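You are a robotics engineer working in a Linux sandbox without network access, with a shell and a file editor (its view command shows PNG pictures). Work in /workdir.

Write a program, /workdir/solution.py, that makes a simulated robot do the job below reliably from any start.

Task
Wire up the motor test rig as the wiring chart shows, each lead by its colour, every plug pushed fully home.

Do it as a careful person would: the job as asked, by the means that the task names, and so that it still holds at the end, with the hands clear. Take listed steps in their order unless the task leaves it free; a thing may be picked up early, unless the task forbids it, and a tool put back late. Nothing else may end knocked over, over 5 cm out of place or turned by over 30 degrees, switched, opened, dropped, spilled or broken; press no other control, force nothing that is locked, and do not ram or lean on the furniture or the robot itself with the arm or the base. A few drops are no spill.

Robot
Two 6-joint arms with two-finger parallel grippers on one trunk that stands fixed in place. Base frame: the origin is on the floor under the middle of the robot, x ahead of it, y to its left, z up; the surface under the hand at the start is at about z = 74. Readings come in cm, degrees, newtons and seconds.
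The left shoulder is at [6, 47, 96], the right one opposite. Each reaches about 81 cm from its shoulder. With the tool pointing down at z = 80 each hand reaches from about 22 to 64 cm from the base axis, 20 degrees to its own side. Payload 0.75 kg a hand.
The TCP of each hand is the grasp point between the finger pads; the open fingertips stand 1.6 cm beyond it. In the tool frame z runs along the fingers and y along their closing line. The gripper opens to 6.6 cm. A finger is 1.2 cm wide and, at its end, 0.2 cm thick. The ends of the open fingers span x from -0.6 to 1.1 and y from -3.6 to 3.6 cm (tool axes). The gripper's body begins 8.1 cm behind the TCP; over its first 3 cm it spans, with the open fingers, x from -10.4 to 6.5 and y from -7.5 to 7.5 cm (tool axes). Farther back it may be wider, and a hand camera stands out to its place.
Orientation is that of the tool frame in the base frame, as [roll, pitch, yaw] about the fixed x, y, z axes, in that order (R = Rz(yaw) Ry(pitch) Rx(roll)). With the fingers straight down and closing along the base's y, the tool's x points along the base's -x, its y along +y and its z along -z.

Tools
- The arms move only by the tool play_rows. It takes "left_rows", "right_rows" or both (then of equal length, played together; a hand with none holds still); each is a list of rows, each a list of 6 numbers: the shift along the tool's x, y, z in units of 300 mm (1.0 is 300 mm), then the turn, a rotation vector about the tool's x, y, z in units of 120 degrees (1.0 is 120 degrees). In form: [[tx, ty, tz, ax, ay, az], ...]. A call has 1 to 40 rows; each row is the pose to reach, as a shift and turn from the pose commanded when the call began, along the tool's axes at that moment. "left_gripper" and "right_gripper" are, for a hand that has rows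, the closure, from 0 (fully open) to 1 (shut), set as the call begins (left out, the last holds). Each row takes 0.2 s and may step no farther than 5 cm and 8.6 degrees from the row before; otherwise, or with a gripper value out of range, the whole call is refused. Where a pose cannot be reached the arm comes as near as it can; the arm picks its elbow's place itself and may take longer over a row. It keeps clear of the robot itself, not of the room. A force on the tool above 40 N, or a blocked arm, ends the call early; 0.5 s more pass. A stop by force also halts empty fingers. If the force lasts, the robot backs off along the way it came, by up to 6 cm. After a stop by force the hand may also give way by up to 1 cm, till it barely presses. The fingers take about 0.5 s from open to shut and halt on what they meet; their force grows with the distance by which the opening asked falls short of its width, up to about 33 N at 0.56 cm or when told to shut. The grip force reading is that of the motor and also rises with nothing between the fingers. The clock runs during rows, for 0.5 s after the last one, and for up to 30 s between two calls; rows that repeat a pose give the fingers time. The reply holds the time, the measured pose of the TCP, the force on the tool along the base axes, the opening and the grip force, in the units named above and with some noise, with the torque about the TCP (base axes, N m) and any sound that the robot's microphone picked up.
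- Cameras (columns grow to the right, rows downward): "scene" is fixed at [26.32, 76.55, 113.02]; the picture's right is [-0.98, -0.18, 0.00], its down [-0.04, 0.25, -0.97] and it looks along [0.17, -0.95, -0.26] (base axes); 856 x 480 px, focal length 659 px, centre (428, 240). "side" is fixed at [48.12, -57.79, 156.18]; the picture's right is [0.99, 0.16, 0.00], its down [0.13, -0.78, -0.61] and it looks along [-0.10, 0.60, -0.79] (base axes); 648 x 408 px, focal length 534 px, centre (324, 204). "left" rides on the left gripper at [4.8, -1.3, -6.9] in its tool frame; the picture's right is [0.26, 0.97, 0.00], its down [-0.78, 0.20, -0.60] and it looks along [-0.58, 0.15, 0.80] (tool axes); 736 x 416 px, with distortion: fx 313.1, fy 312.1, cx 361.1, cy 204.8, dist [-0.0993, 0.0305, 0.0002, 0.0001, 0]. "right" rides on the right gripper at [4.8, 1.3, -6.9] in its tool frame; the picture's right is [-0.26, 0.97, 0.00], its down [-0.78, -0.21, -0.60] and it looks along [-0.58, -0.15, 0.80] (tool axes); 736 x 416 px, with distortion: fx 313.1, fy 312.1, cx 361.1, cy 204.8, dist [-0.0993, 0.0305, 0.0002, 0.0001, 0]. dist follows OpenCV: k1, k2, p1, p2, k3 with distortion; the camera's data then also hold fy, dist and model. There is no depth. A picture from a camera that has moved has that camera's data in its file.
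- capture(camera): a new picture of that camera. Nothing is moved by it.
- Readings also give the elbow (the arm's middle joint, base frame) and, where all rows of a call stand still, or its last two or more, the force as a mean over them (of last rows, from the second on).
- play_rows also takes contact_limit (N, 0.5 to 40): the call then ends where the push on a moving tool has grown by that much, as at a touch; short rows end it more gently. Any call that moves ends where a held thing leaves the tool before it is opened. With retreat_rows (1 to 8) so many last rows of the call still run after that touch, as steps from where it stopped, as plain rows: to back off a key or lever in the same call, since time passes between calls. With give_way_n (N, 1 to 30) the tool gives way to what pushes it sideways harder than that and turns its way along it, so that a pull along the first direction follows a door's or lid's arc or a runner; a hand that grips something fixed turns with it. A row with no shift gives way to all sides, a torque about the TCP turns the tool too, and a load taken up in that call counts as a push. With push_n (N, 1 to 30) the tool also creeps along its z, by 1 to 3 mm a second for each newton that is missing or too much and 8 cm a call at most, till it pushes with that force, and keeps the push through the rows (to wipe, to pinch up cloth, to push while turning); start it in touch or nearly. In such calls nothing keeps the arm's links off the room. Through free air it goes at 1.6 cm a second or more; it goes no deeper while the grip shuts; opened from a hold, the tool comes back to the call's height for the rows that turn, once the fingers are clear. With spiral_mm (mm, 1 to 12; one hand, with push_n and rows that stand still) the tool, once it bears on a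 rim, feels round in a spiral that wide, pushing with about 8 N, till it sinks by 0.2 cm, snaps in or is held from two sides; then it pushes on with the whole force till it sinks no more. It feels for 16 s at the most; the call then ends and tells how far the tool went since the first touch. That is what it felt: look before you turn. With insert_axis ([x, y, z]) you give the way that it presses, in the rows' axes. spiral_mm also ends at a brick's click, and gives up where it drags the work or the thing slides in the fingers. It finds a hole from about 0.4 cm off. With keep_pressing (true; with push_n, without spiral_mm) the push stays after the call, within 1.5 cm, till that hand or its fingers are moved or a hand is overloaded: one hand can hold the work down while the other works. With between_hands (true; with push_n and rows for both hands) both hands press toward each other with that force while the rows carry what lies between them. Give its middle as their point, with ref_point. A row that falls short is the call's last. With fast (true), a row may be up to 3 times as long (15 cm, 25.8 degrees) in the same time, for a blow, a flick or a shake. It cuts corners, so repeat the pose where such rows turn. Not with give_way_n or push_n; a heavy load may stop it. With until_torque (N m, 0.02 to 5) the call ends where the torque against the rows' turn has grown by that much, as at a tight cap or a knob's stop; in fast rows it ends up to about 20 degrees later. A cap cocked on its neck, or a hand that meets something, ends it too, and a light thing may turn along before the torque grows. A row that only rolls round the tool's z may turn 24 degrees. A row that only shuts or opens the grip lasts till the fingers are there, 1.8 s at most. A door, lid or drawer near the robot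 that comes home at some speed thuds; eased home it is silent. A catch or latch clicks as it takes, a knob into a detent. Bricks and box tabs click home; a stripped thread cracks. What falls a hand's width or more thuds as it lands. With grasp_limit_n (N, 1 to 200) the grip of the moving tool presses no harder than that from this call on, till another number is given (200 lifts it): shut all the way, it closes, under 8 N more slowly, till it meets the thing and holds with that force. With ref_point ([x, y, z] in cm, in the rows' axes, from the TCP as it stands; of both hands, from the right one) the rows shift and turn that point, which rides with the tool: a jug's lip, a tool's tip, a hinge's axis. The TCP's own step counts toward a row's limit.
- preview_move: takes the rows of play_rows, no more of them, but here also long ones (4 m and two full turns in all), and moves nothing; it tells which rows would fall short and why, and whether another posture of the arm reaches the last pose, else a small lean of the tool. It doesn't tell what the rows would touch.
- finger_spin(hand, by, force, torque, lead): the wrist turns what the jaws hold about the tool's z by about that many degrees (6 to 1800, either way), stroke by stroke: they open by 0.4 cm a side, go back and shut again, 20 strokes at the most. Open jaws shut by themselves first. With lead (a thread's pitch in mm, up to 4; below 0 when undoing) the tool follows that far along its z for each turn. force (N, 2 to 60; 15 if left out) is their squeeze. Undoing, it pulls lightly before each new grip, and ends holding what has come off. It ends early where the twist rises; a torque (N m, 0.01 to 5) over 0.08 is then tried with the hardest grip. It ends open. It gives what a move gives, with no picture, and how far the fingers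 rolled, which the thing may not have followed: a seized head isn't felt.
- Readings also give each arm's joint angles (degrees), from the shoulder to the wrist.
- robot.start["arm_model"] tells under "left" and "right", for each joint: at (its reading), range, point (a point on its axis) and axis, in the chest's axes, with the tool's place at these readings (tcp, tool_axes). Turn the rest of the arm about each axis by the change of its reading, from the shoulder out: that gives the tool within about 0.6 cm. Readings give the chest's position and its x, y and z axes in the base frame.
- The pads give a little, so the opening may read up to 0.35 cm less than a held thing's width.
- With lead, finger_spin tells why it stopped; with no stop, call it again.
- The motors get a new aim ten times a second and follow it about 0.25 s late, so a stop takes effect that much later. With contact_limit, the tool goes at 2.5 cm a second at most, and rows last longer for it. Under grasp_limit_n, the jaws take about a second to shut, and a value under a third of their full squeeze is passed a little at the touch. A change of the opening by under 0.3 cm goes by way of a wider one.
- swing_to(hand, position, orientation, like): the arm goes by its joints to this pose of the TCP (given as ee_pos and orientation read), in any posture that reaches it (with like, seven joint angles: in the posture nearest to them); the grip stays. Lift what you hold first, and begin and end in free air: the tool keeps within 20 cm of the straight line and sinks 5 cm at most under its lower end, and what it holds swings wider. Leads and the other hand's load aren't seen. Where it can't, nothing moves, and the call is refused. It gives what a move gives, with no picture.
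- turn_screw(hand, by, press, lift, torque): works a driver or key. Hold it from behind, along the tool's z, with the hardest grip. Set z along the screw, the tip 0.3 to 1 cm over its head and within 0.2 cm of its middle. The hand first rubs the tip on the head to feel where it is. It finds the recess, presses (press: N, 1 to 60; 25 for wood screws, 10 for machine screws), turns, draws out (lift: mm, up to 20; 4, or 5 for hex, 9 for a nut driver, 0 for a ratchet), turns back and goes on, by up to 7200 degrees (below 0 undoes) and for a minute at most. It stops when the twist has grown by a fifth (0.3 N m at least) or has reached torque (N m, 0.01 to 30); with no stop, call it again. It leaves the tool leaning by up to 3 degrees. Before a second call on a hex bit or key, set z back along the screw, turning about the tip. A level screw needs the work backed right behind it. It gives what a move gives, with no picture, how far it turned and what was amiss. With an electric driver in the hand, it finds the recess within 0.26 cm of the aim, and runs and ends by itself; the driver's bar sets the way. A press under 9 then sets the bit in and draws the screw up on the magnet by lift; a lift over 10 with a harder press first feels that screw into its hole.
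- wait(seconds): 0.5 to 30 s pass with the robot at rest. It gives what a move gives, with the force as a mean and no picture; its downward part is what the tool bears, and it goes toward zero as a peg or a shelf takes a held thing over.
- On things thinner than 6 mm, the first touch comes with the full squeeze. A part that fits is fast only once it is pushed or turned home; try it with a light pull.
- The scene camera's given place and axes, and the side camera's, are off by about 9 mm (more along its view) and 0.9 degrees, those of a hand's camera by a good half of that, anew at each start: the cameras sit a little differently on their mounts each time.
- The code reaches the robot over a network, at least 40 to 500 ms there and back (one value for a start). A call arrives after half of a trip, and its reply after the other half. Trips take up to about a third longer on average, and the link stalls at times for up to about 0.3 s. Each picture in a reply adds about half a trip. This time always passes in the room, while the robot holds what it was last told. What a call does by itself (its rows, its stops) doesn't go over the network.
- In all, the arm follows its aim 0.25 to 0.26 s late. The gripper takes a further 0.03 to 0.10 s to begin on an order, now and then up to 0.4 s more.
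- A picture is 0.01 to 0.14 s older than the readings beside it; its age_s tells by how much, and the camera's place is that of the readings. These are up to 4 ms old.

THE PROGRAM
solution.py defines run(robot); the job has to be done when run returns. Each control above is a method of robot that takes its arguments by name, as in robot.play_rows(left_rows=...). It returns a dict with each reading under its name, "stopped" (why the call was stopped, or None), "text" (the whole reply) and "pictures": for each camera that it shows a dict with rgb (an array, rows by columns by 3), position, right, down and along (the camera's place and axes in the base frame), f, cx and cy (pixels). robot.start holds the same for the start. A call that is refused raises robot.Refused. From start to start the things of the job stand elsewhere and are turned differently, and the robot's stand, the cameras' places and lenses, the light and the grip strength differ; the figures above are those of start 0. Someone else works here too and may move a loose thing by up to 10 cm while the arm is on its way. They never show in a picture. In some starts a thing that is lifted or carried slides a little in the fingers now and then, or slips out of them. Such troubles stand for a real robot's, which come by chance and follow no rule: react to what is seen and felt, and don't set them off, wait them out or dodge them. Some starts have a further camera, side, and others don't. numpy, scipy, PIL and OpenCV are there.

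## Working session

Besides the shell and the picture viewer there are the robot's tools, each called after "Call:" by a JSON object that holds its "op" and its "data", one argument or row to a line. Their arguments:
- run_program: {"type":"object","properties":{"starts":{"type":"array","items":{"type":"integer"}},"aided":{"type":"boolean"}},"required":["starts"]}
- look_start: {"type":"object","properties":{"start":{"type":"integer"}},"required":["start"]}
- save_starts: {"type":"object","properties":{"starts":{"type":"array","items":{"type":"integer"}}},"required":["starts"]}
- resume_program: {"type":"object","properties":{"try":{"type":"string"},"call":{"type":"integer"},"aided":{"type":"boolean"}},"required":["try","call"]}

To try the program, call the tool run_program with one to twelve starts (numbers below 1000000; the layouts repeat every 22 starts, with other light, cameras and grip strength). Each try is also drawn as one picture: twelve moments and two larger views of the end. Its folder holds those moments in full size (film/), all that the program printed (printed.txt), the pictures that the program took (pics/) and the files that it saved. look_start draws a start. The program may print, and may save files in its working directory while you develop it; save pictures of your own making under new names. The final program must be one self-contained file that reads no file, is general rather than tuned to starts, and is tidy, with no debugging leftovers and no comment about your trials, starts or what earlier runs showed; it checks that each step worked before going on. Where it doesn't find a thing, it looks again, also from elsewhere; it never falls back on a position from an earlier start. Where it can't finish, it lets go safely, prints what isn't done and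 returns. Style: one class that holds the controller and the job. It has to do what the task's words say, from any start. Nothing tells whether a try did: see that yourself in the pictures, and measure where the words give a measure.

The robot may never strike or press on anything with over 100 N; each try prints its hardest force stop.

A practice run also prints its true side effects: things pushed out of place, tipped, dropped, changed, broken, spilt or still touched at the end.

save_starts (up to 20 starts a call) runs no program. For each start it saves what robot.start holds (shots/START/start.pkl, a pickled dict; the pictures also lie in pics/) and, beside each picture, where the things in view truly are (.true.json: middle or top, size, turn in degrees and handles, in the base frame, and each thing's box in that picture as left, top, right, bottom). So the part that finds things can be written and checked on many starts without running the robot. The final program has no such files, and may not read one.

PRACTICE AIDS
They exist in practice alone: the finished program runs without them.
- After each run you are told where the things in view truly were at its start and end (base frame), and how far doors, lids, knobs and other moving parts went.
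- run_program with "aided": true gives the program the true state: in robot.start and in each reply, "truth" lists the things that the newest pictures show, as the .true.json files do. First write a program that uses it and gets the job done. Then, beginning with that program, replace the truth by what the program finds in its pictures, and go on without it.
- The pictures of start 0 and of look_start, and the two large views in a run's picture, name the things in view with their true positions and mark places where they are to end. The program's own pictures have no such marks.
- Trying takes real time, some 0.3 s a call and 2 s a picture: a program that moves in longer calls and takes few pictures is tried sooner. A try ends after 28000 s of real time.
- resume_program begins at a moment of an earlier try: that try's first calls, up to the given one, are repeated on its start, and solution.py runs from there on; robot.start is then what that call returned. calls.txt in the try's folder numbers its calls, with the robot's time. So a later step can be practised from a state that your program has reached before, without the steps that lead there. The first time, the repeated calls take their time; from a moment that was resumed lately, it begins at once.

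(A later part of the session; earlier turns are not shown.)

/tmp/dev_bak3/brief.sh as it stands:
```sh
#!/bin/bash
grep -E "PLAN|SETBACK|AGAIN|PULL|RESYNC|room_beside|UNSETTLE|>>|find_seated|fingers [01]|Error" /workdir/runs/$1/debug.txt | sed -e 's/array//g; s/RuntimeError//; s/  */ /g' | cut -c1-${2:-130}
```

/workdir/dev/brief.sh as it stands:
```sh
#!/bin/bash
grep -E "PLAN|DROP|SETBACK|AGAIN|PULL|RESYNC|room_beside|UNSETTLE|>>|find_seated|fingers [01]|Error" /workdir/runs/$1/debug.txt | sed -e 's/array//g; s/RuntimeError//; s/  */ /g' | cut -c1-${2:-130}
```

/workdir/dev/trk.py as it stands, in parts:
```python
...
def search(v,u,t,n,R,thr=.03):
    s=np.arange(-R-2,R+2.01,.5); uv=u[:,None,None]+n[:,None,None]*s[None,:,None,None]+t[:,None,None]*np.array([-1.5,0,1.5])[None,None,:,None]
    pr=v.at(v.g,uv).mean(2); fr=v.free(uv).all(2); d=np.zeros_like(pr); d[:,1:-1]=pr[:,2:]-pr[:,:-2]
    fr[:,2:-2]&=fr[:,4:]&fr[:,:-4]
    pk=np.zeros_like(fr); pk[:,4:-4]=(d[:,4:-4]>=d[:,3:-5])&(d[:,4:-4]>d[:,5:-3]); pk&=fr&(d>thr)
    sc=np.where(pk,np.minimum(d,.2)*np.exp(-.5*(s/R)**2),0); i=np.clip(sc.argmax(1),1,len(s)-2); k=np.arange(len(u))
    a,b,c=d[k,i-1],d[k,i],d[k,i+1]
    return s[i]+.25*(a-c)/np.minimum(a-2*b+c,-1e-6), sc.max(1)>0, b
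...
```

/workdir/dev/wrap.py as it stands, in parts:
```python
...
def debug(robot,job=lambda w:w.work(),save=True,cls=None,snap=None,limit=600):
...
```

Call:
{"op": "run_program", "data": {
  "starts": [226,117,1101,1217,1332,1443,1559,1670],
  "aided": true
}}

```text
start 226: the program ran to its end; ended at 612 s after 405 calls; force stops 0; side effects: none; picture: runs/021_start226/film.png
truly, at the start (base frame, cm): red test lead middle [28.3, 21.7, 75.7]; red plug middle [26.2, 8.4, 76.0], turned 178.0 degrees; red plug middle [29.8, 8.3, 76.0], turned 0.0 degrees; yellow test lead middle [27.5, -15.7, 75.7]; yellow plug middle [26.0, -2.2, 76.0], turned -1.0 degrees; yellow plug middle [29.6, -2.3, 76.0], turned 179.0 degrees; black test lead middle [35.4, 24.6, 75.6]; black plug middle [33.2, 8.2, 76.0], turned -1.0 degrees; black plug middle [36.8, 8.1, 76.0], turned -1.0 degrees; green test lead middle [34.5, -15.8, 75.7]; green plug middle [33.0, -2.4, 76.0], turned 175.0 degrees; green plug middle [36.6, -2.5, 76.0], turned 178.0 degrees; blue test lead middle [41.5, -16.0, 75.7]; blue plug middle [40.0, -2.5, 76.0], turned 178.0 degrees; blue plug middle [43.6, -2.6, 76.0], turned 178.0 degrees; motor test rig middle [40.4, 2.8, 81.0], turned -91.0 degrees
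truly, at the end (base frame, cm): red test lead middle [33.5, 21.8, 78.3]; red plug middle [46.4, 16.2, 79.4], turned -91.0 degrees; red plug middle [46.7, 26.8, 79.4], turned -92.0 degrees; yellow test lead middle [33.2, 5.5, 77.3]; yellow plug middle [46.3, 11.0, 79.4], turned -89.0 degrees; yellow plug middle [46.1, 2.3, 79.4], turned 89.0 degrees; black test lead middle [33.9, 15.6, 76.9]; black plug middle [46.0, -2.4, 79.4], turned 94.0 degrees; black plug middle [46.8, 32.4, 79.4], turned -92.0 degrees; green test lead middle [33.7, -14.1, 77.6]; green plug middle [45.9, -7.3, 79.4], turned 88.0 degrees; green plug middle [45.6, -21.2, 79.4], turned 88.0 degrees; blue test lead middle [37.5, -21.8, 77.7]; blue plug middle [45.8, -12.1, 79.4], turned 90.0 degrees; blue plug middle [45.5, -26.4, 79.4], turned -92.0 degrees
Setback: the plug is not where it was
Setback: dropped
Setback: dropped
Setback: dropped
Setback: the plug is not where it was
All ten plugs are home.
calls 405 clock 612.0 real 1302

start 117: the program ran to its end; ended at 979 s after 543 calls; force stops 0; side effects: none; picture: runs/021_start117/film.png
truly, at the start (base frame, cm): red test lead middle [33.4, 10.9, 75.7]; red plug middle [32.2, -2.6, 76.0], turned -178.0 degrees; red plug middle [35.8, -2.5, 76.0], turned 3.0 degrees; yellow test lead middle [34.9, -26.5, 75.7]; yellow plug middle [32.6, -13.2, 76.0], turned 2.0 degrees; yellow plug middle [36.2, -13.1, 76.0], turned -178.0 degrees; black test lead middle [40.3, 14.2, 75.6]; black plug middle [39.2, -2.3, 76.0], turned 2.0 degrees; black plug middle [42.8, -2.2, 76.0], turned 3.0 degrees; green test lead middle [41.9, -26.2, 75.7]; green plug middle [39.6, -12.9, 76.0], turned 179.0 degrees; green plug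 middle [43.2, -12.8, 76.0], turned -178.0 degrees; blue test lead middle [48.9, -26.0, 75.7]; blue plug middle [46.6, -12.7, 76.0], turned -178.0 degrees; blue plug middle [50.2, -12.5, 76.0], turned -178.0 degrees; motor test rig middle [46.7, -7.3, 81.0], turned -88.0 degrees
truly, at the end (base frame, cm): red test lead middle [38.8, 11.2, 77.4]; red plug middle [51.8, 6.5, 79.4], turned -95.0 degrees; red plug middle [51.4, 17.1, 79.4], turned 94.0 degrees; yellow test lead middle [32.1, -14.0, 74.3]; yellow plug middle [22.3, -16.6, 57.6], turned -52.0 degrees; yellow plug middle [52.3, -7.4, 79.4], turned 93.0 degrees; black test lead middle [39.4, 4.6, 77.0]; black plug middle [52.5, -12.2, 79.4], turned 92.0 degrees; black plug middle [51.2, 22.7, 79.4], turned -90.0 degrees; green test lead middle [40.9, -24.1, 77.5]; green plug middle [52.7, -17.0, 79.4], turned 92.0 degrees; green plug middle [53.3, -31.0, 79.4], turned -85.0 degrees; blue test lead middle [44.7, -30.9, 78.4]; blue plug middle [52.9, -21.8, 79.4], turned 92.0 degrees; blue plug middle [53.5, -36.2, 79.4], turned 92.0 degrees
Setback: dropped
Setback: dropped
Setback: dropped
Setback: no loose yellow plug was found
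Setback: no loose yellow plug was found
Setback: no loose yellow plug was found
Not done: no plug is home in ammeter OUT.
calls 543 clock 979.1 real 1815

start 1101: the program ran to its end; ended at 660 s after 401 calls; force stops 0; side effects: none; picture: runs/021_start1101/film.png
truly, at the start (base frame, cm): red test lead middle [36.5, 24.3, 75.7]; red plug middle [33.9, 11.0, 76.0], turned 176.0 degrees; red plug middle [37.5, 10.8, 76.0], turned -2.0 degrees; yellow test lead middle [34.4, -13.0, 75.7]; yellow plug middle [33.4, 0.4, 76.0], turned -3.0 degrees; yellow plug middle [37.0, 0.2, 76.0], turned 177.0 degrees; black test lead middle [43.6, 27.0, 75.6]; black plug middle [40.9, 10.6, 76.0], turned -3.0 degrees; black plug middle [44.5, 10.5, 76.0], turned -3.0 degrees; green test lead middle [41.4, -13.4, 75.7]; green plug middle [40.4, 0.1, 76.0], turned 174.0 degrees; green plug middle [44.0, -0.1, 76.0], turned 176.0 degrees; blue test lead middle [48.4, -13.8, 75.7]; blue plug middle [47.4, -0.3, 76.0], turned 177.0 degrees; blue plug middle [50.9, -0.5, 76.0], turned 176.0 degrees; motor test rig middle [47.9, 5.0, 81.0], turned -93.0 degrees
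truly, at the end (base frame, cm): red test lead middle [41.6, 24.4, 78.2]; red plug middle [54.4, 18.2, 79.4], turned -93.0 degrees; red plug middle [54.9, 28.8, 79.4], turned -94.0 degrees; yellow test lead middle [40.9, 7.5, 77.2]; yellow plug middle [54.1, 13.0, 79.4], turned -90.0 degrees; yellow plug middle [53.6, 4.3, 79.4], turned 86.0 degrees; black test lead middle [42.2, 18.0, 77.0]; black plug middle [53.3, -0.4, 79.4], turned 87.0 degrees; black plug middle [55.2, 34.4, 79.4], turned 87.0 degrees; green test lead middle [44.2, -16.8, 78.1]; green plug middle [53.1, -5.3, 79.4], turned 87.0 degrees; green plug middle [52.4, -19.2, 79.4], turned -94.0 degrees; blue test lead middle [42.9, -19.0, 78.4]; blue plug middle [52.8, -10.0, 79.4], turned -94.0 degrees; blue plug middle [52.1, -24.4, 79.4], turned 87.0 degrees
Setback: the plug is not where it was
Setback: dropped
All ten plugs are home.
calls 401 clock 659.7 real 1448

start 1217: the program ran to its end; ended at 553 s after 363 calls; force stops 0; side effects: none; picture: runs/021_start1217/film.png
truly, at the start (base frame, cm): red test lead middle [33.4, 10.9, 75.7]; red plug middle [32.2, -2.6, 76.0], turned -178.0 degrees; red plug middle [35.8, -2.5, 76.0], turned 3.0 degrees; yellow test lead middle [34.9, -26.5, 75.7]; yellow plug middle [32.6, -13.2, 76.0], turned 2.0 degrees; yellow plug middle [36.2, -13.1, 76.0], turned -178.0 degrees; black test lead middle [40.3, 14.2, 75.6]; black plug middle [39.2, -2.3, 76.0], turned 2.0 degrees; black plug middle [42.8, -2.2, 76.0], turned 3.0 degrees; green test lead middle [41.9, -26.2, 75.7]; green plug middle [39.6, -12.9, 76.0], turned 179.0 degrees; green plug middle [43.2, -12.8, 76.0], turned -178.0 degrees; blue test lead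 middle [48.9, -26.0, 75.7]; blue plug middle [46.6, -12.7, 76.0], turned -178.0 degrees; blue plug middle [50.2, -12.5, 76.0], turned -178.0 degrees; motor test rig middle [46.7, -7.3, 81.0], turned -88.0 degrees
truly, at the end (base frame, cm): red test lead middle [39.3, 8.5, 77.6]; red plug middle [51.9, 6.5, 79.4], turned 93.0 degrees; red plug middle [51.4, 17.1, 79.4], turned 93.0 degrees; yellow test lead middle [39.2, -4.8, 77.4]; yellow plug middle [52.0, 1.3, 79.4], turned 98.0 degrees; yellow plug middle [52.4, -7.4, 79.4], turned -88.0 degrees; black test lead middle [39.4, 5.3, 77.0]; black plug middle [52.5, -12.2, 79.4], turned 92.0 degrees; black plug middle [51.2, 22.7, 79.4], turned -89.0 degrees; green test lead middle [40.8, -24.6, 77.8]; green plug middle [52.8, -17.0, 79.4], turned -87.0 degrees; green plug middle [53.3, -31.0, 79.4], turned 91.0 degrees; blue test lead middle [46.1, -32.8, 78.5]; blue plug middle [53.0, -21.8, 79.4], turned 92.0 degrees; blue plug middle [53.5, -36.2, 79.4], turned -88.0 degrees
Setback: dropped
Setback: the plug is not where it was
All ten plugs are home.
calls 363 clock 552.7 real 1229

start 1332: the program ran to its end; ended at 631 s after 413 calls; force stops 0; side effects: none; picture: runs/021_start1332/film.png
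truly, at the start (base frame, cm): red test lead middle [36.5, 23.5, 75.7]; red plug middle [34.6, 10.1, 76.0], turned 179.0 degrees; red plug middle [38.3, 10.1, 76.0], turned 0.0 degrees; yellow test lead middle [36.3, -13.9, 75.7]; yellow plug middle [34.6, -0.5, 76.0], turned 0.0 degrees; yellow plug middle [38.2, -0.5, 76.0], turned 179.0 degrees; black test lead middle [43.6, 26.5, 75.6]; black plug middle [41.7, 10.1, 76.0], turned 0.0 degrees; black plug middle [45.3, 10.1, 76.0], turned 0.0 degrees; green test lead middle [43.3, -13.9, 75.7]; green plug middle [41.6, -0.5, 76.0], turned 176.0 degrees; green plug middle [45.2, -0.6, 76.0], turned 179.0 degrees; blue test lead middle [50.3, -14.0, 75.7]; blue plug middle [48.6, -0.6, 76.0], turned 179.0 degrees; blue plug middle [52.2, -0.6, 76.0], turned 179.0 degrees; motor test rig middle [48.9, 4.7, 81.0], turned -90.0 degrees
truly, at the end (base frame, cm): red test lead middle [41.9, 23.5, 77.5]; red plug middle [54.7, 18.3, 79.4], turned -92.0 degrees; red plug middle [54.8, 28.9, 79.4], turned -93.0 degrees; yellow test lead middle [41.9, 6.3, 77.2]; yellow plug middle [54.5, 13.1, 79.4], turned -86.0 degrees; yellow plug middle [54.6, 4.4, 79.4], turned 89.0 degrees; black test lead middle [47.7, 23.0, 77.4]; black plug middle [54.6, -0.4, 79.4], turned 89.0 degrees; black plug middle [54.8, 34.5, 79.4], turned -89.0 degrees; green test lead middle [44.5, -15.5, 77.4]; green plug middle [54.4, -5.2, 79.4], turned 90.0 degrees; green plug middle [54.4, -19.2, 79.4], turned 90.0 degrees; blue test lead middle [44.3, -18.8, 78.4]; blue plug middle [54.5, -10.0, 79.4], turned 92.0 degrees; blue plug middle [54.4, -24.4, 79.4], turned -91.0 degrees
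Setback: dropped
Setback: dropped
Setback: the plug is not where it was
Setback: dropped
All ten plugs are home.
calls 413 clock 630.8 real 1384

start 1443: the program ran to its end; ended at 668 s after 416 calls; force stops 1, the hardest at 40 N; side effects: none; picture: runs/021_start1443/film.png
truly, at the start (base frame, cm): red test lead middle [37.1, 13.9, 75.7]; red plug middle [35.2, 0.5, 76.0], turned 179.0 degrees; red plug middle [38.8, 0.5, 76.0], turned 1.0 degrees; yellow test lead middle [36.9, -23.5, 75.7]; yellow plug middle [35.2, -10.1, 76.0], turned 0.0 degrees; yellow plug middle [38.8, -10.1, 76.0], turned 180.0 degrees; black test lead middle [44.1, 16.9, 75.6]; black plug middle [42.2, 0.5, 76.0], turned 0.0 degrees; black plug middle [45.8, 0.5, 76.0], turned 0.0 degrees; green test lead middle [43.9, -23.5, 75.7]; green plug middle [42.2, -10.1, 76.0], turned 176.0 degrees; green plug middle [45.8, -10.1, 76.0], turned 179.0 degrees; blue test lead middle [50.9, -23.6, 75.7]; blue plug middle [49.2, -10.1, 76.0], turned 179.0 degrees; blue plug middle [52.8, -10.2, 76.0], turned 179.0 degrees; motor test rig middle [49.5, -4.8, 81.0], turned -90.0 degrees
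truly, at the end (base frame, cm): red test lead middle [42.8, 11.7, 77.4]; red plug middle [55.2, 8.7, 79.4], turned 92.0 degrees; red plug middle [55.3, 19.3, 79.4], turned 93.0 degrees; yellow test lead middle [42.1, -1.9, 77.4]; yellow plug middle [55.2, 3.5, 79.4], turned 90.0 degrees; yellow plug middle [55.1, -5.2, 79.4], turned 90.0 degrees; black test lead middle [42.1, 8.2, 77.1]; black plug middle [55.1, -10.0, 79.4], turned -91.0 degrees; black plug middle [55.2, 24.9, 79.4], turned -96.0 degrees; green test lead middle [44.7, -24.7, 78.3]; green plug middle [55.1, -14.8, 79.4], turned -90.0 degrees; green plug middle [55.1, -28.8, 79.4], turned -90.0 degrees; blue test lead middle [45.8, -29.0, 78.2]; blue plug middle [55.2, -19.6, 79.4], turned 92.0 degrees; blue plug middle [55.1, -34.0, 79.4], turned -91.0 degrees
Setback: dropped
Setback: dropped
Setback: the plug is not where it was
Setback: dropped
Setback: stopped in row 4 (right hand): the force on the tool passed its limit at 40 N (the readings are from after the stop); the commanded pose is now the measured one
All ten plugs are home.
calls 416 clock 667.8 real 1356

start 1559: the program ran to its end; ended at 698 s after 461 calls; force stops 0; side effects: none; picture: runs/021_start1559/film.png
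truly, at the start (base frame, cm): red test lead middle [37.4, 14.9, 75.7]; red plug middle [35.5, 1.5, 76.0], turned 179.0 degrees; red plug middle [39.1, 1.5, 76.0], turned 0.0 degrees; yellow test lead middle [37.1, -22.6, 75.7]; yellow plug middle [35.4, -9.1, 76.0], turned 0.0 degrees; yellow plug middle [39.1, -9.2, 76.0], turned 179.0 degrees; black test lead middle [44.4, 17.8, 75.6]; black plug middle [42.5, 1.4, 76.0], turned 0.0 degrees; black plug middle [46.1, 1.4, 76.0], turned 0.0 degrees; green test lead middle [44.1, -22.6, 75.7]; green plug middle [42.4, -9.2, 76.0], turned 176.0 degrees; green plug middle [46.1, -9.2, 76.0], turned 179.0 degrees; blue test lead middle [51.1, -22.7, 75.7]; blue plug middle [49.5, -9.2, 76.0], turned 179.0 degrees; blue plug middle [53.1, -9.3, 76.0], turned 179.0 degrees; motor test rig middle [49.8, -3.9, 81.0], turned -90.0 degrees
truly, at the end (base frame, cm): red test lead middle [42.7, 14.7, 77.7]; red plug middle [55.6, 9.6, 79.4], turned -97.0 degrees; red plug middle [55.5, 20.2, 79.4], turned -92.0 degrees; yellow test lead middle [42.5, -1.0, 77.4]; yellow plug middle [55.6, 4.4, 79.4], turned 90.0 degrees; yellow plug middle [55.5, -4.3, 79.4], turned 89.0 degrees; black test lead middle [45.0, 10.2, 77.2]; black plug middle [55.3, -9.1, 79.4], turned -91.0 degrees; black plug middle [55.7, 25.8, 79.4], turned -89.0 degrees; green test lead middle [43.4, -21.0, 77.6]; green plug middle [55.3, -13.9, 79.4], turned -62.0 degrees; green plug middle [55.3, -27.9, 79.4], turned 87.0 degrees; blue test lead middle [46.7, -28.6, 79.1]; blue plug middle [55.3, -18.7, 79.4], turned 89.0 degrees; blue plug middle [55.3, -33.1, 79.4], turned 91.0 degrees
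Setback: dropped
Setback: dropped
Setback: the plug is not where it was
All ten plugs are home.
calls 461 clock 698.0 real 1575

start 1670: the program ran to its end; ended at 522 s after 346 calls; force stops 0; side effects: none; picture: runs/021_start1670/film.png
truly, at the start (base frame, cm): red test lead middle [31.0, 26.6, 75.7]; red plug middle [29.2, 13.2, 76.0], turned 180.0 degrees; red plug middle [32.8, 13.2, 76.0], turned 1.0 degrees; yellow test lead middle [31.0, -10.8, 75.7]; yellow plug middle [29.2, 2.6, 76.0], turned 0.0 degrees; yellow plug middle [32.8, 2.6, 76.0], turned 180.0 degrees; black test lead middle [38.0, 29.6, 75.6]; black plug middle [36.2, 13.2, 76.0], turned 0.0 degrees; black plug middle [39.8, 13.2, 76.0], turned 0.0 degrees; green test lead middle [38.0, -10.8, 75.7]; green plug middle [36.2, 2.6, 76.0], turned 177.0 degrees; green plug middle [39.8, 2.6, 76.0], turned 180.0 degrees; blue test lead middle [45.0, -10.8, 75.7]; blue plug middle [43.2, 2.6, 76.0], turned 180.0 degrees; blue plug middle [46.8, 2.6, 76.0], turned 179.0 degrees; motor test rig middle [43.5, 7.9, 81.0], turned -90.0 degrees
truly, at the end (base frame, cm): red test lead middle [36.1, 26.9, 78.1]; red plug middle [49.1, 21.5, 79.4], turned -90.0 degrees; red plug middle [49.2, 32.1, 79.4], turned -90.0 degrees; yellow test lead middle [36.2, 10.5, 77.4]; yellow plug middle [49.1, 16.3, 79.4], turned -91.0 degrees; yellow plug middle [49.2, 7.6, 79.4], turned 90.0 degrees; black test lead middle [37.1, 20.6, 77.0]; black plug middle [49.2, 2.8, 79.4], turned 91.0 degrees; black plug middle [49.1, 37.7, 79.4], turned 90.0 degrees; green test lead middle [39.6, -11.9, 78.5]; green plug middle [49.2, -2.0, 79.4], turned -90.0 degrees; green plug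 middle [49.2, -16.0, 79.4], turned -90.0 degrees; blue test lead middle [39.5, -16.0, 78.5]; blue plug middle [49.1, -6.8, 79.4], turned 94.0 degrees; blue plug middle [49.2, -21.2, 79.4], turned -91.0 degrees; motor test rig middle [43.5, 7.9, 81.0], turned -90.0 degrees
Setback: the plug is not where it was
Setback: the plug is not where it was
All ten plugs are home.
calls 346 clock 522.3 real 1139
```

```bash
cd /workdir; ls runs | tail -12; for r in runs/021_*; do echo == $r; bash dev/brief.sh ${r#runs/} 120 | grep -E -A1 "DROP" | grep -E "DROP" | tr '\n' ' '; echo; bash dev/brief.sh ${r#runs/} 100 | grep -E "UNS|AGAIN|RESY|PULL|>> [^N]|spot \(" | tail -n +2; done; bash dev/brief.sh 021_start117 120 | tail -14
```

```text
018_start115
018_start226
018_start340
018_start455
021_start1101
021_start117
021_start1217
021_start1332
021_start1443
021_start1559
021_start1670
021_start226
== runs/021_start1101
[357] DROP yellow [-10.35 -1.87 7.6 ] 
[325] PLAN ammeter OUT right from [-14.36 -5.34] 90 pitch 27 skew,roll [-0. 0.] spot (([-12., -4.]),
== runs/021_start117
[122] DROP green [-7.14 -5.22 4.46] [229] DROP red [-9.98 9.57 6.94] [339] DROP yellow [-14.48 -5.15 7.18] 
== runs/021_start1217
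[124] DROP green [-5.55 -8.73 6.33] 
== runs/021_start1332
[39] DROP blue [ 0.09 -17.74 11.18] [85] DROP green [-4.19 -5.44 1.43] [133] DROP blue [-2.08 -5.65 5.48] 
[355] PLAN ammeter OUT right from [-14.27 -5.3 ] 90 pitch 27 skew,roll [-0. 0.] spot (([-12., -4.]),
== runs/021_start1443
[66] DROP green [-4.28 -5.56 4.88] [84] DROP green [ -1.61 -17.96 6.54] [228] DROP red [-10.94 5.87 3.76] 
[40] UNSETTLE 0.8
[293] PLAN motor - left from [-7.33 6.12] -90 pitch 27 skew,roll [-0. 0.] spot (([-8., 4.]), 0)
[339] >> stopped in row 4 (right hand): the force on the tool passed its limit at 40 N (the readings
== runs/021_start1559
[217] DROP red [-10.17 9.45 6.85] [262] DROP black [-7.31 6.42 2.72] 
[253] PLAN motor - left from [-7.34 6.16] -91 pitch 27 skew,roll [-0. 0.] spot (([-8., 4.]), 0)
[269] PLAN motor - left from [-7.35 6.4 ] -95 pitch 27 skew,roll [-0. 0.] spot (([-8., 4.]), 0)
== runs/021_start1670

== runs/021_start226
[124] DROP green [-1.24 -9.79 7.18] [140] DROP green [-0.19 -8.46 2.95] [304] DROP yellow [-10.87 -5.42 4.3 ] 
[37] UNSETTLE 0.8
[474] find_seated green motor S+ depth 1.7 s 1.0 true [([ 5.66, -9.67, 4. ])]
[474] find_seated blue motor S- depth 1.78 s 1.0 true [([ 5.69, -14.48, 4. ])]
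[476] find_seated green voltmeter + depth 1.76 s 1.0 true [([ 5.77, -23.69, 4. ])]
[476] find_seated blue voltmeter - depth 1.71 s 1.0 true [([ 5.79, -28.89, 4. ])]
[535] SETBACK connect ('no loose yellow plug was found')
[537] find_seated black supply - depth 1.79 s 1.0 true [([ 5.54, 30.05, 4. ])]
[537] find_seated red supply + depth 1.72 s 1.0 true [([ 5.55, 24.45, 4. ])]
[537] find_seated red ammeter IN depth 1.78 s 1.0 true [([ 5.58, 13.84, 4. ])]
[540] find_seated yellow motor + depth 1.65 s 1.0 true [([ 5.59, -0.07, 4. ])]
[540] find_seated black motor - depth 1.69 s 0.89 true [([ 5.63, -4.87, 4. ])]
[540] find_seated green motor S+ depth 1.69 s 1.0 true [([ 5.66, -9.67, 4. ])]
[540] find_seated blue motor S- depth 1.75 s 1.0 true [([ 5.69, -14.48, 4. ])]
[542] find_seated green voltmeter + depth 1.75 s 1.0 true [([ 5.77, -23.69, 4. ])]
[542] find_seated blue voltmeter - depth 1.71 s 1.0 true [([ 5.79, -28.89, 4. ])]
```

View /workdir/runs/021_start117/film.png

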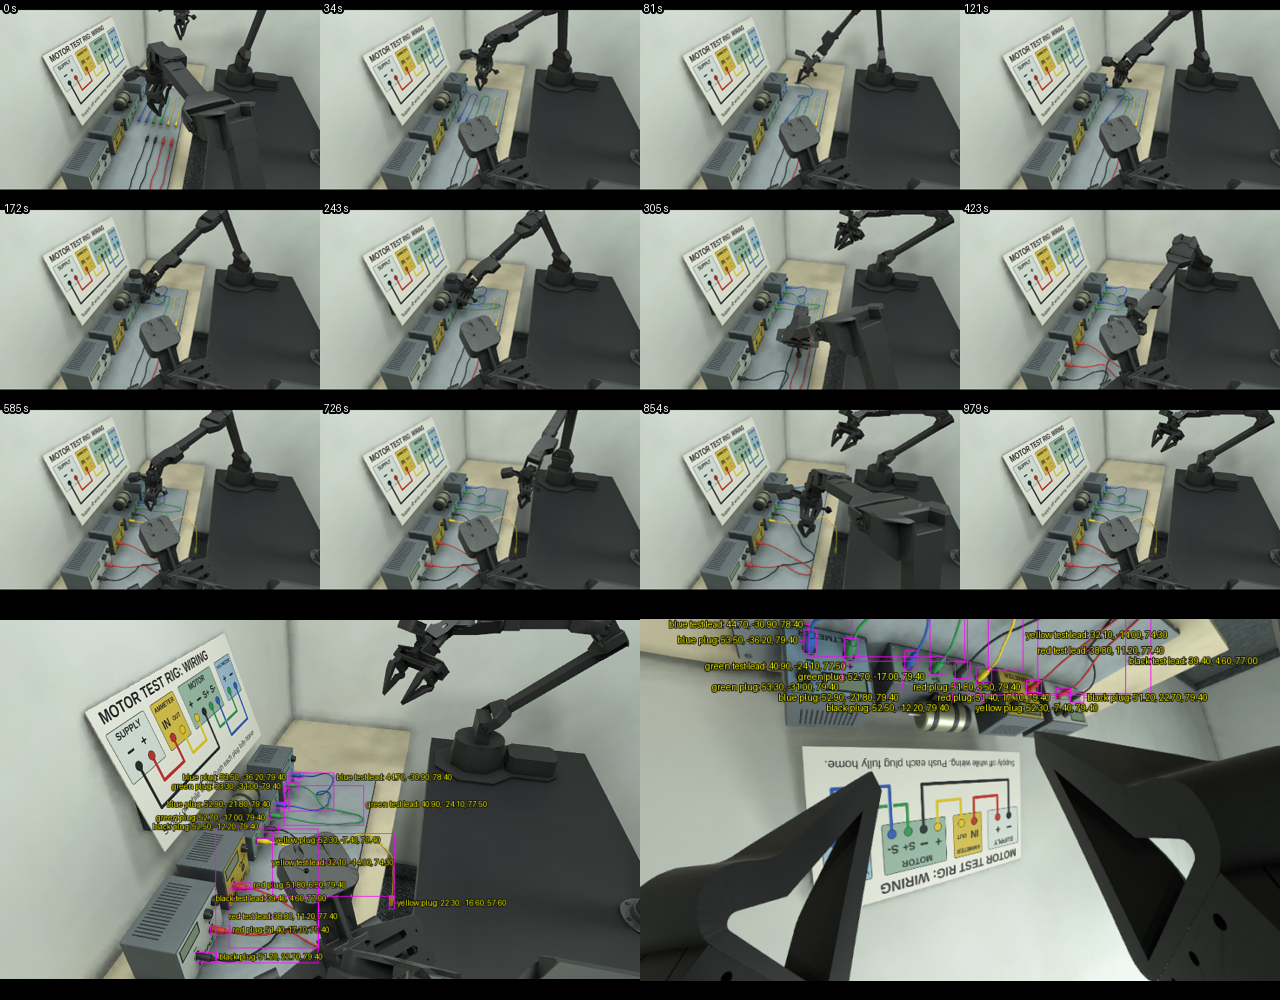

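```bash
cd /workdir; cat > dev/stats.py <<'E'
import re,sys,glob,numpy as np
for d in sorted(sum((glob.glob(f'/workdir/runs/{a}*') for a in sys.argv[1:]),[])):
    L=open(d+'/debug.txt').read().splitlines(); first=True; slides=[]; sc=[]; aims=[]; n=0; presses=[]; F=[]; k=None; dep=[]
    for l in L:
        if 'fingers' in l and 'SETB' not in l: first=True
        m=re.search(r'^\[(\d+)\].*find_held (\w+) s ([\d.-]+) moved \[(.*?)\] ([\d.-]+)',l)
        if m:
            mv=np.array(m[4].split(),float); sc.append(float(m[3])); n+=1
            if (not first and (np.linalg.norm(mv)>.15 or abs(float(m[5]))>3.5)) or np.linalg.norm(mv)>.4 or abs(float(m[5]))>7: slides.append((int(m[1]),m[2],'first' if first else '',mv.round(1).tolist(),m[5]))
            first=False
        if 'PLAN' in l: n=0
        if 'PRESS' in l: aims.append(max((n-2)//2,0)); n=0; k=0
        elif k is not None and ' pin ' in l: k+=1; F.append(float(re.search(r'\|F\| ([\d.]+)',l)[1]))
        elif k is not None and 'fingers' in l: presses.append(k-1); k=None
    blind=sum(bool(re.search(r'look \w+ 0 ',l)) for l in L)
    print(d.split('/')[-1],'aims',''.join(map(str,aims)),'press',''.join(map(str,presses)),'Fmax',max(F,default=0),'minheld',min(sc,default=0),'blind',blind,slides)
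E
python3 dev/stats.py 017 018 021; sed -n '/^\[33[0-9]\]/,/^\[345\]/p' runs/021_start1443/debug.txt | grep -E "pin|PRESS|>>|AGAIN|seated|PULL" | cut -c1-160|head -14; grep -B6 -A3 "UNSETTLE 0.8" runs/021_start1443/debug.txt runs/021_start226/debug.txt -h | cut -c1-150
```

```text
017_start11 aims 1111111111 press 4322233332 Fmax 28.43 minheld 0.66 blind 3 []
017_start14 aims 10241111111 press 43342323423 Fmax 34.09 minheld 0.55 blind 8 [(374, 'yellow', 'first', [-0.2, -0.0, 0.4], '0.35')]
017_start16 aims 1111111112 press 3323334323 Fmax 21.93 minheld 0.71 blind 7 []
017_start18 aims 111111 press 332233 Fmax 19.5 minheld 0.7 blind 6 []
018_start115 aims 1111111111 press 2334333332 Fmax 36.99 minheld 0.69 blind 7 [(282, 'yellow', '', [-0.0, -0.0, 0.0], '-3.65')]
018_start226 aims 1087111 press 4343333 Fmax 36.21 minheld 0.09 blind 8 [(35, 'blue', 'first', [-0.5, -0.1, 0.5], '8.3'), (103, 'green', 'first', [-0.7, -0.1, 0.5], '7.14'), (105, 'green', '', [0.2, -0.0, -0.1], '-0.31'), (149, 'blue', 'first', [-1.0, -0.1, 0.5], '7.8'), (168, 'blue', 'first', [-0.9, -0.1, 0.5], '7.84'), (191, 'blue', 'first', [-0.8, -0.1, 0.5], '6.97'), (214, 'blue', 'first', [-0.8, -0.0, 0.5], '7.72'), (233, 'blue', 'first', [-0.7, -0.1, 0.6], '1.0'), (276, 'blue', '', [-0.0, 0.0, -0.0], '-8.74'), (323, 'blue', 'first', [-0.6, -0.0, 0.4], '5.26'), (337, 'blue', '', [0.3, -0.0, -0.1], '-3.19'), (366, 'blue', '', [-0.0, -0.0, -0.0], '-6.31'), (409, 'blue', 'first', [-0.8, -0.0, 0.4], '7.43'), (454, 'blue', '', [-0.0, -0.0, -0.1], '-13.92'), (457, 'blue', '', [0.2, -0.1, -0.2], '-0.17'), (462, 'blue', '', [0.1, -0.0, -0.1], '-9.67'), (497, 'green', 'first', [-0.7, -0.1, 0.5], '6.89'), (550, 'green', '', [0.1, -0.0, -0.1], '-8.36'), (608, 'red', '', [-0.3, 0.0, 0.2], '-2.75'), (636, 'red', 'first',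 [-0.3, 0.0, 0.4], '-1.56')]
018_start340 aims 111121210110 press 234333241242 Fmax 26.93 minheld 0.56 blind 4 [(195, 'red', 'first', [-0.4, -0.0, 0.2], '-4.04'), (197, 'red', '', [-0.1, -0.0, -0.0], '3.8'), (225, 'red', 'first', [-0.4, 0.0, 0.2], '-0.59')]
018_start455 aims 1111112111 press 3222233333 Fmax 23.23 minheld 0.58 blind 6 []
021_start1101 aims 1131111121 press 3334323222 Fmax 25.14 minheld 0.57 blind 4 []
021_start117 aims 111111111 press 234432342 Fmax 27.38 minheld 0.73 blind 4 []
021_start1217 aims 1111121112 press 3333333332 Fmax 19.44 minheld 0.61 blind 2 [(268, 'black', 'first', [0.4, 0.0, -0.1], '0.14')]
021_start1332 aims 1111121111 press 2422223422 Fmax 21.79 minheld 0.58 blind 1 [(237, 'red', 'first', [-0.4, 0.0, 0.2], '-0.8'), (273, 'red', 'first', [-0.4, 0.0, 0.1], '0.2')]
021_start1443 aims 1111111112 press 4433333422 Fmax 25.21 minheld 0.6 blind 4 [(103, 'green', '', [0.2, -0.0, -0.2], '-1.18')]
021_start1559 aims 1111111328 press 2322433432 Fmax 28.59 minheld 0.54 blind 2 [(312, 'black', '', [0.1, -0.0, -0.0], '-5.08')]
021_start1670 aims 1112111121 press 2222222322 Fmax 17.2 minheld 0.6 blind 6 []
021_start226 aims 1111111141 press 2332323333 Fmax 22.9 minheld 0.58 blind 5 []
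[330]    pin [-0.76  0.04  0.07] dF [ 2.19  3.61 -0.4 ] |F| 13.92 dq [-0.26  0.39 -0.36 -0.65 -0.85 -0.22]
[332]    pin [-0.57  0.   -0.1 ] dF [-3.49 -4.61 -2.3 ] |F| 18.95 dq [-0.26  0.67 -1.3   1.33  1.23 -0.57]
[333]    pin [ 0.18 -0.07 -0.02] dF [-4.39 -5.31 -1.59] |F| 20.17 dq [-0.63  0.83 -1.8   0.7   0.73 -1.18]
[334]    pin [ 0.61  0.03 -0.06] dF [-6.58 -6.42 -1.69] |F| 22.5 dq [-0.18  0.88 -1.67  0.25  0.93 -0.73]
[335]    pin [ 1.07  0.05 -0.05] dF [ 0.6  0.5 -0. ] |F| 13.18 dq [-0.31  0.46 -0.77  0.05 -0.15 -0.42]
[335]  PRESS motor - from [ 1.07  0.05 -0.05] q [ 43.6 -33.   61.3 -24.   40.2  59.2] slack [-0.1  -0.51 -0.39  0.3   0.12 -0.19]
[336]    pin [ 1.34  0.02 -0.03] dF [-11.7   -3.04  -2.26] |F| 12.3 dq [-0.43  0.05 -0.12  0.83 -0.58 -0.67]
[337]    pin [ 1.47  0.05 -0.01] dF [-16.79  -3.76  -0.95] |F| 17.23 dq [-0.28 -0.04  0.05  0.72 -0.52 -0.7 ]
[338]    pin [1.72 0.01 0.03] dF [-14.91   0.95  -2.84] |F| 15.21 dq [-0.35 -0.03  0.08  0.44 -0.73 -0.2 ]
[339]    >> stopped in row 4 (right hand): the force on the tool passed its limit at 40 N (the readings are from after the stop); the commanded pose is now the 
[339]    pin [1.84 0.04 0.04] dF [-0.1 -0.4 -1.5] |F| 1.56 dq [-0.18  0.1  -0.24  0.53 -0.08 -0.68]
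[340]    pin [1.84 0.04 0.04] dF [-1.6  -1.61 -0.4 ] |F| 2.3 dq [0. 0. 0. 0. 0. 0.]
[343]    find_seated black motor - depth 1.74 s 0.56 true [array([ 5.6 , -4.97,  4.  ])]
[35]   via [array([ 0.8, -5.5, 13. ]), array([ -2.2, -28.6,  13.4])]
[36]  travel right [ -0.17 -28.55   9.39] err [-0.17 -0.48 -0.3 ] q [ 27. -61. 107. -59.  27.  74.]
[37]  look right 68 0.89 at [ -0.36 -28.97   9.06] res [-0.06 -0.05 -0.03] [ 0.04 -0.06  0.11]
[37]    find_held blue s 0.72 moved [-0.01  0.   -0.  ] 0.28 e [-0.04  0.15  0.05] tilt 0.99 [-1]
[38]    pin [-2.62  0.26  0.98] dF [0.5 0.5 0.3] |F| 11.7 dq [ 0.64  5.43 -1.35 -8.8  -1.62  9.98]
[39]    pin [-1.92 -0.01 -0.05] dF [-0.4  1.9  2.3] |F| 12.68 dq [-0.99  2.07 -0.47 -4.76 -1.63  4.19]
[40]  UNSETTLE 0.8
[40]  look right 41 0.8 at [  1.15 -28.49   5.12] res [-0.11 -0.01 -0.09] [ 0.02 -0.14 -0.01]
[40]    find_held blue s 0.76 moved [-0. -0. -0.] -0.26 e [0.01 0.14 0.03] tilt -0.53 [-2]
[41]    pin [-1.41  0.02 -0.02] dF [-1.29 -4.   -3.51] |F| 13.58 dq [-0.57  0.25 -1.62  4.92  0.3  -5.24]
--
[33]  fingers 1.03 32.9
[34]  glide [ 2.73 -5.77  6.93] err [-0.28 -0.16 -0.56]
[35]  look right 115 0.86 at [ 2.48 -5.91  6.34] res [-0.   -0.   -0.02] [-0.01 -0.06  0.15]
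[35]    find_held blue s 0.98 moved [0.19 0.03 0.04] 0.17 e [ 0.01  0.06 -0.  ] tilt 0.72 [0]
[35]   via [array([ 0.5, -5.9, 13. ])]
[36]  travel right [ -0.03 -27.82   9.02] err [-0.12 -0.09 -0.11] q [ 51. -46.  87. -41.  79.  61.]
[37]  UNSETTLE 0.8
[37]  look right 51 0.84 at [ -0.44 -28.07   8.81] res [-0.03 -0.05 -0.03] [-0.02 -0.12  0.08]
[37]    find_held blue s 0.95 moved [ 0.01 -0.01 -0.02] 0.18 e [ 0.03  0.19 -0.05] tilt 1.55 [1]
[38]    pin [-2.31  0.07  0.95] dF [-6.86 -8.73  1.  ] |F| 10.08 dq [-0.4   5.03 -1.63 -3.02 -2.96  3.26]
```

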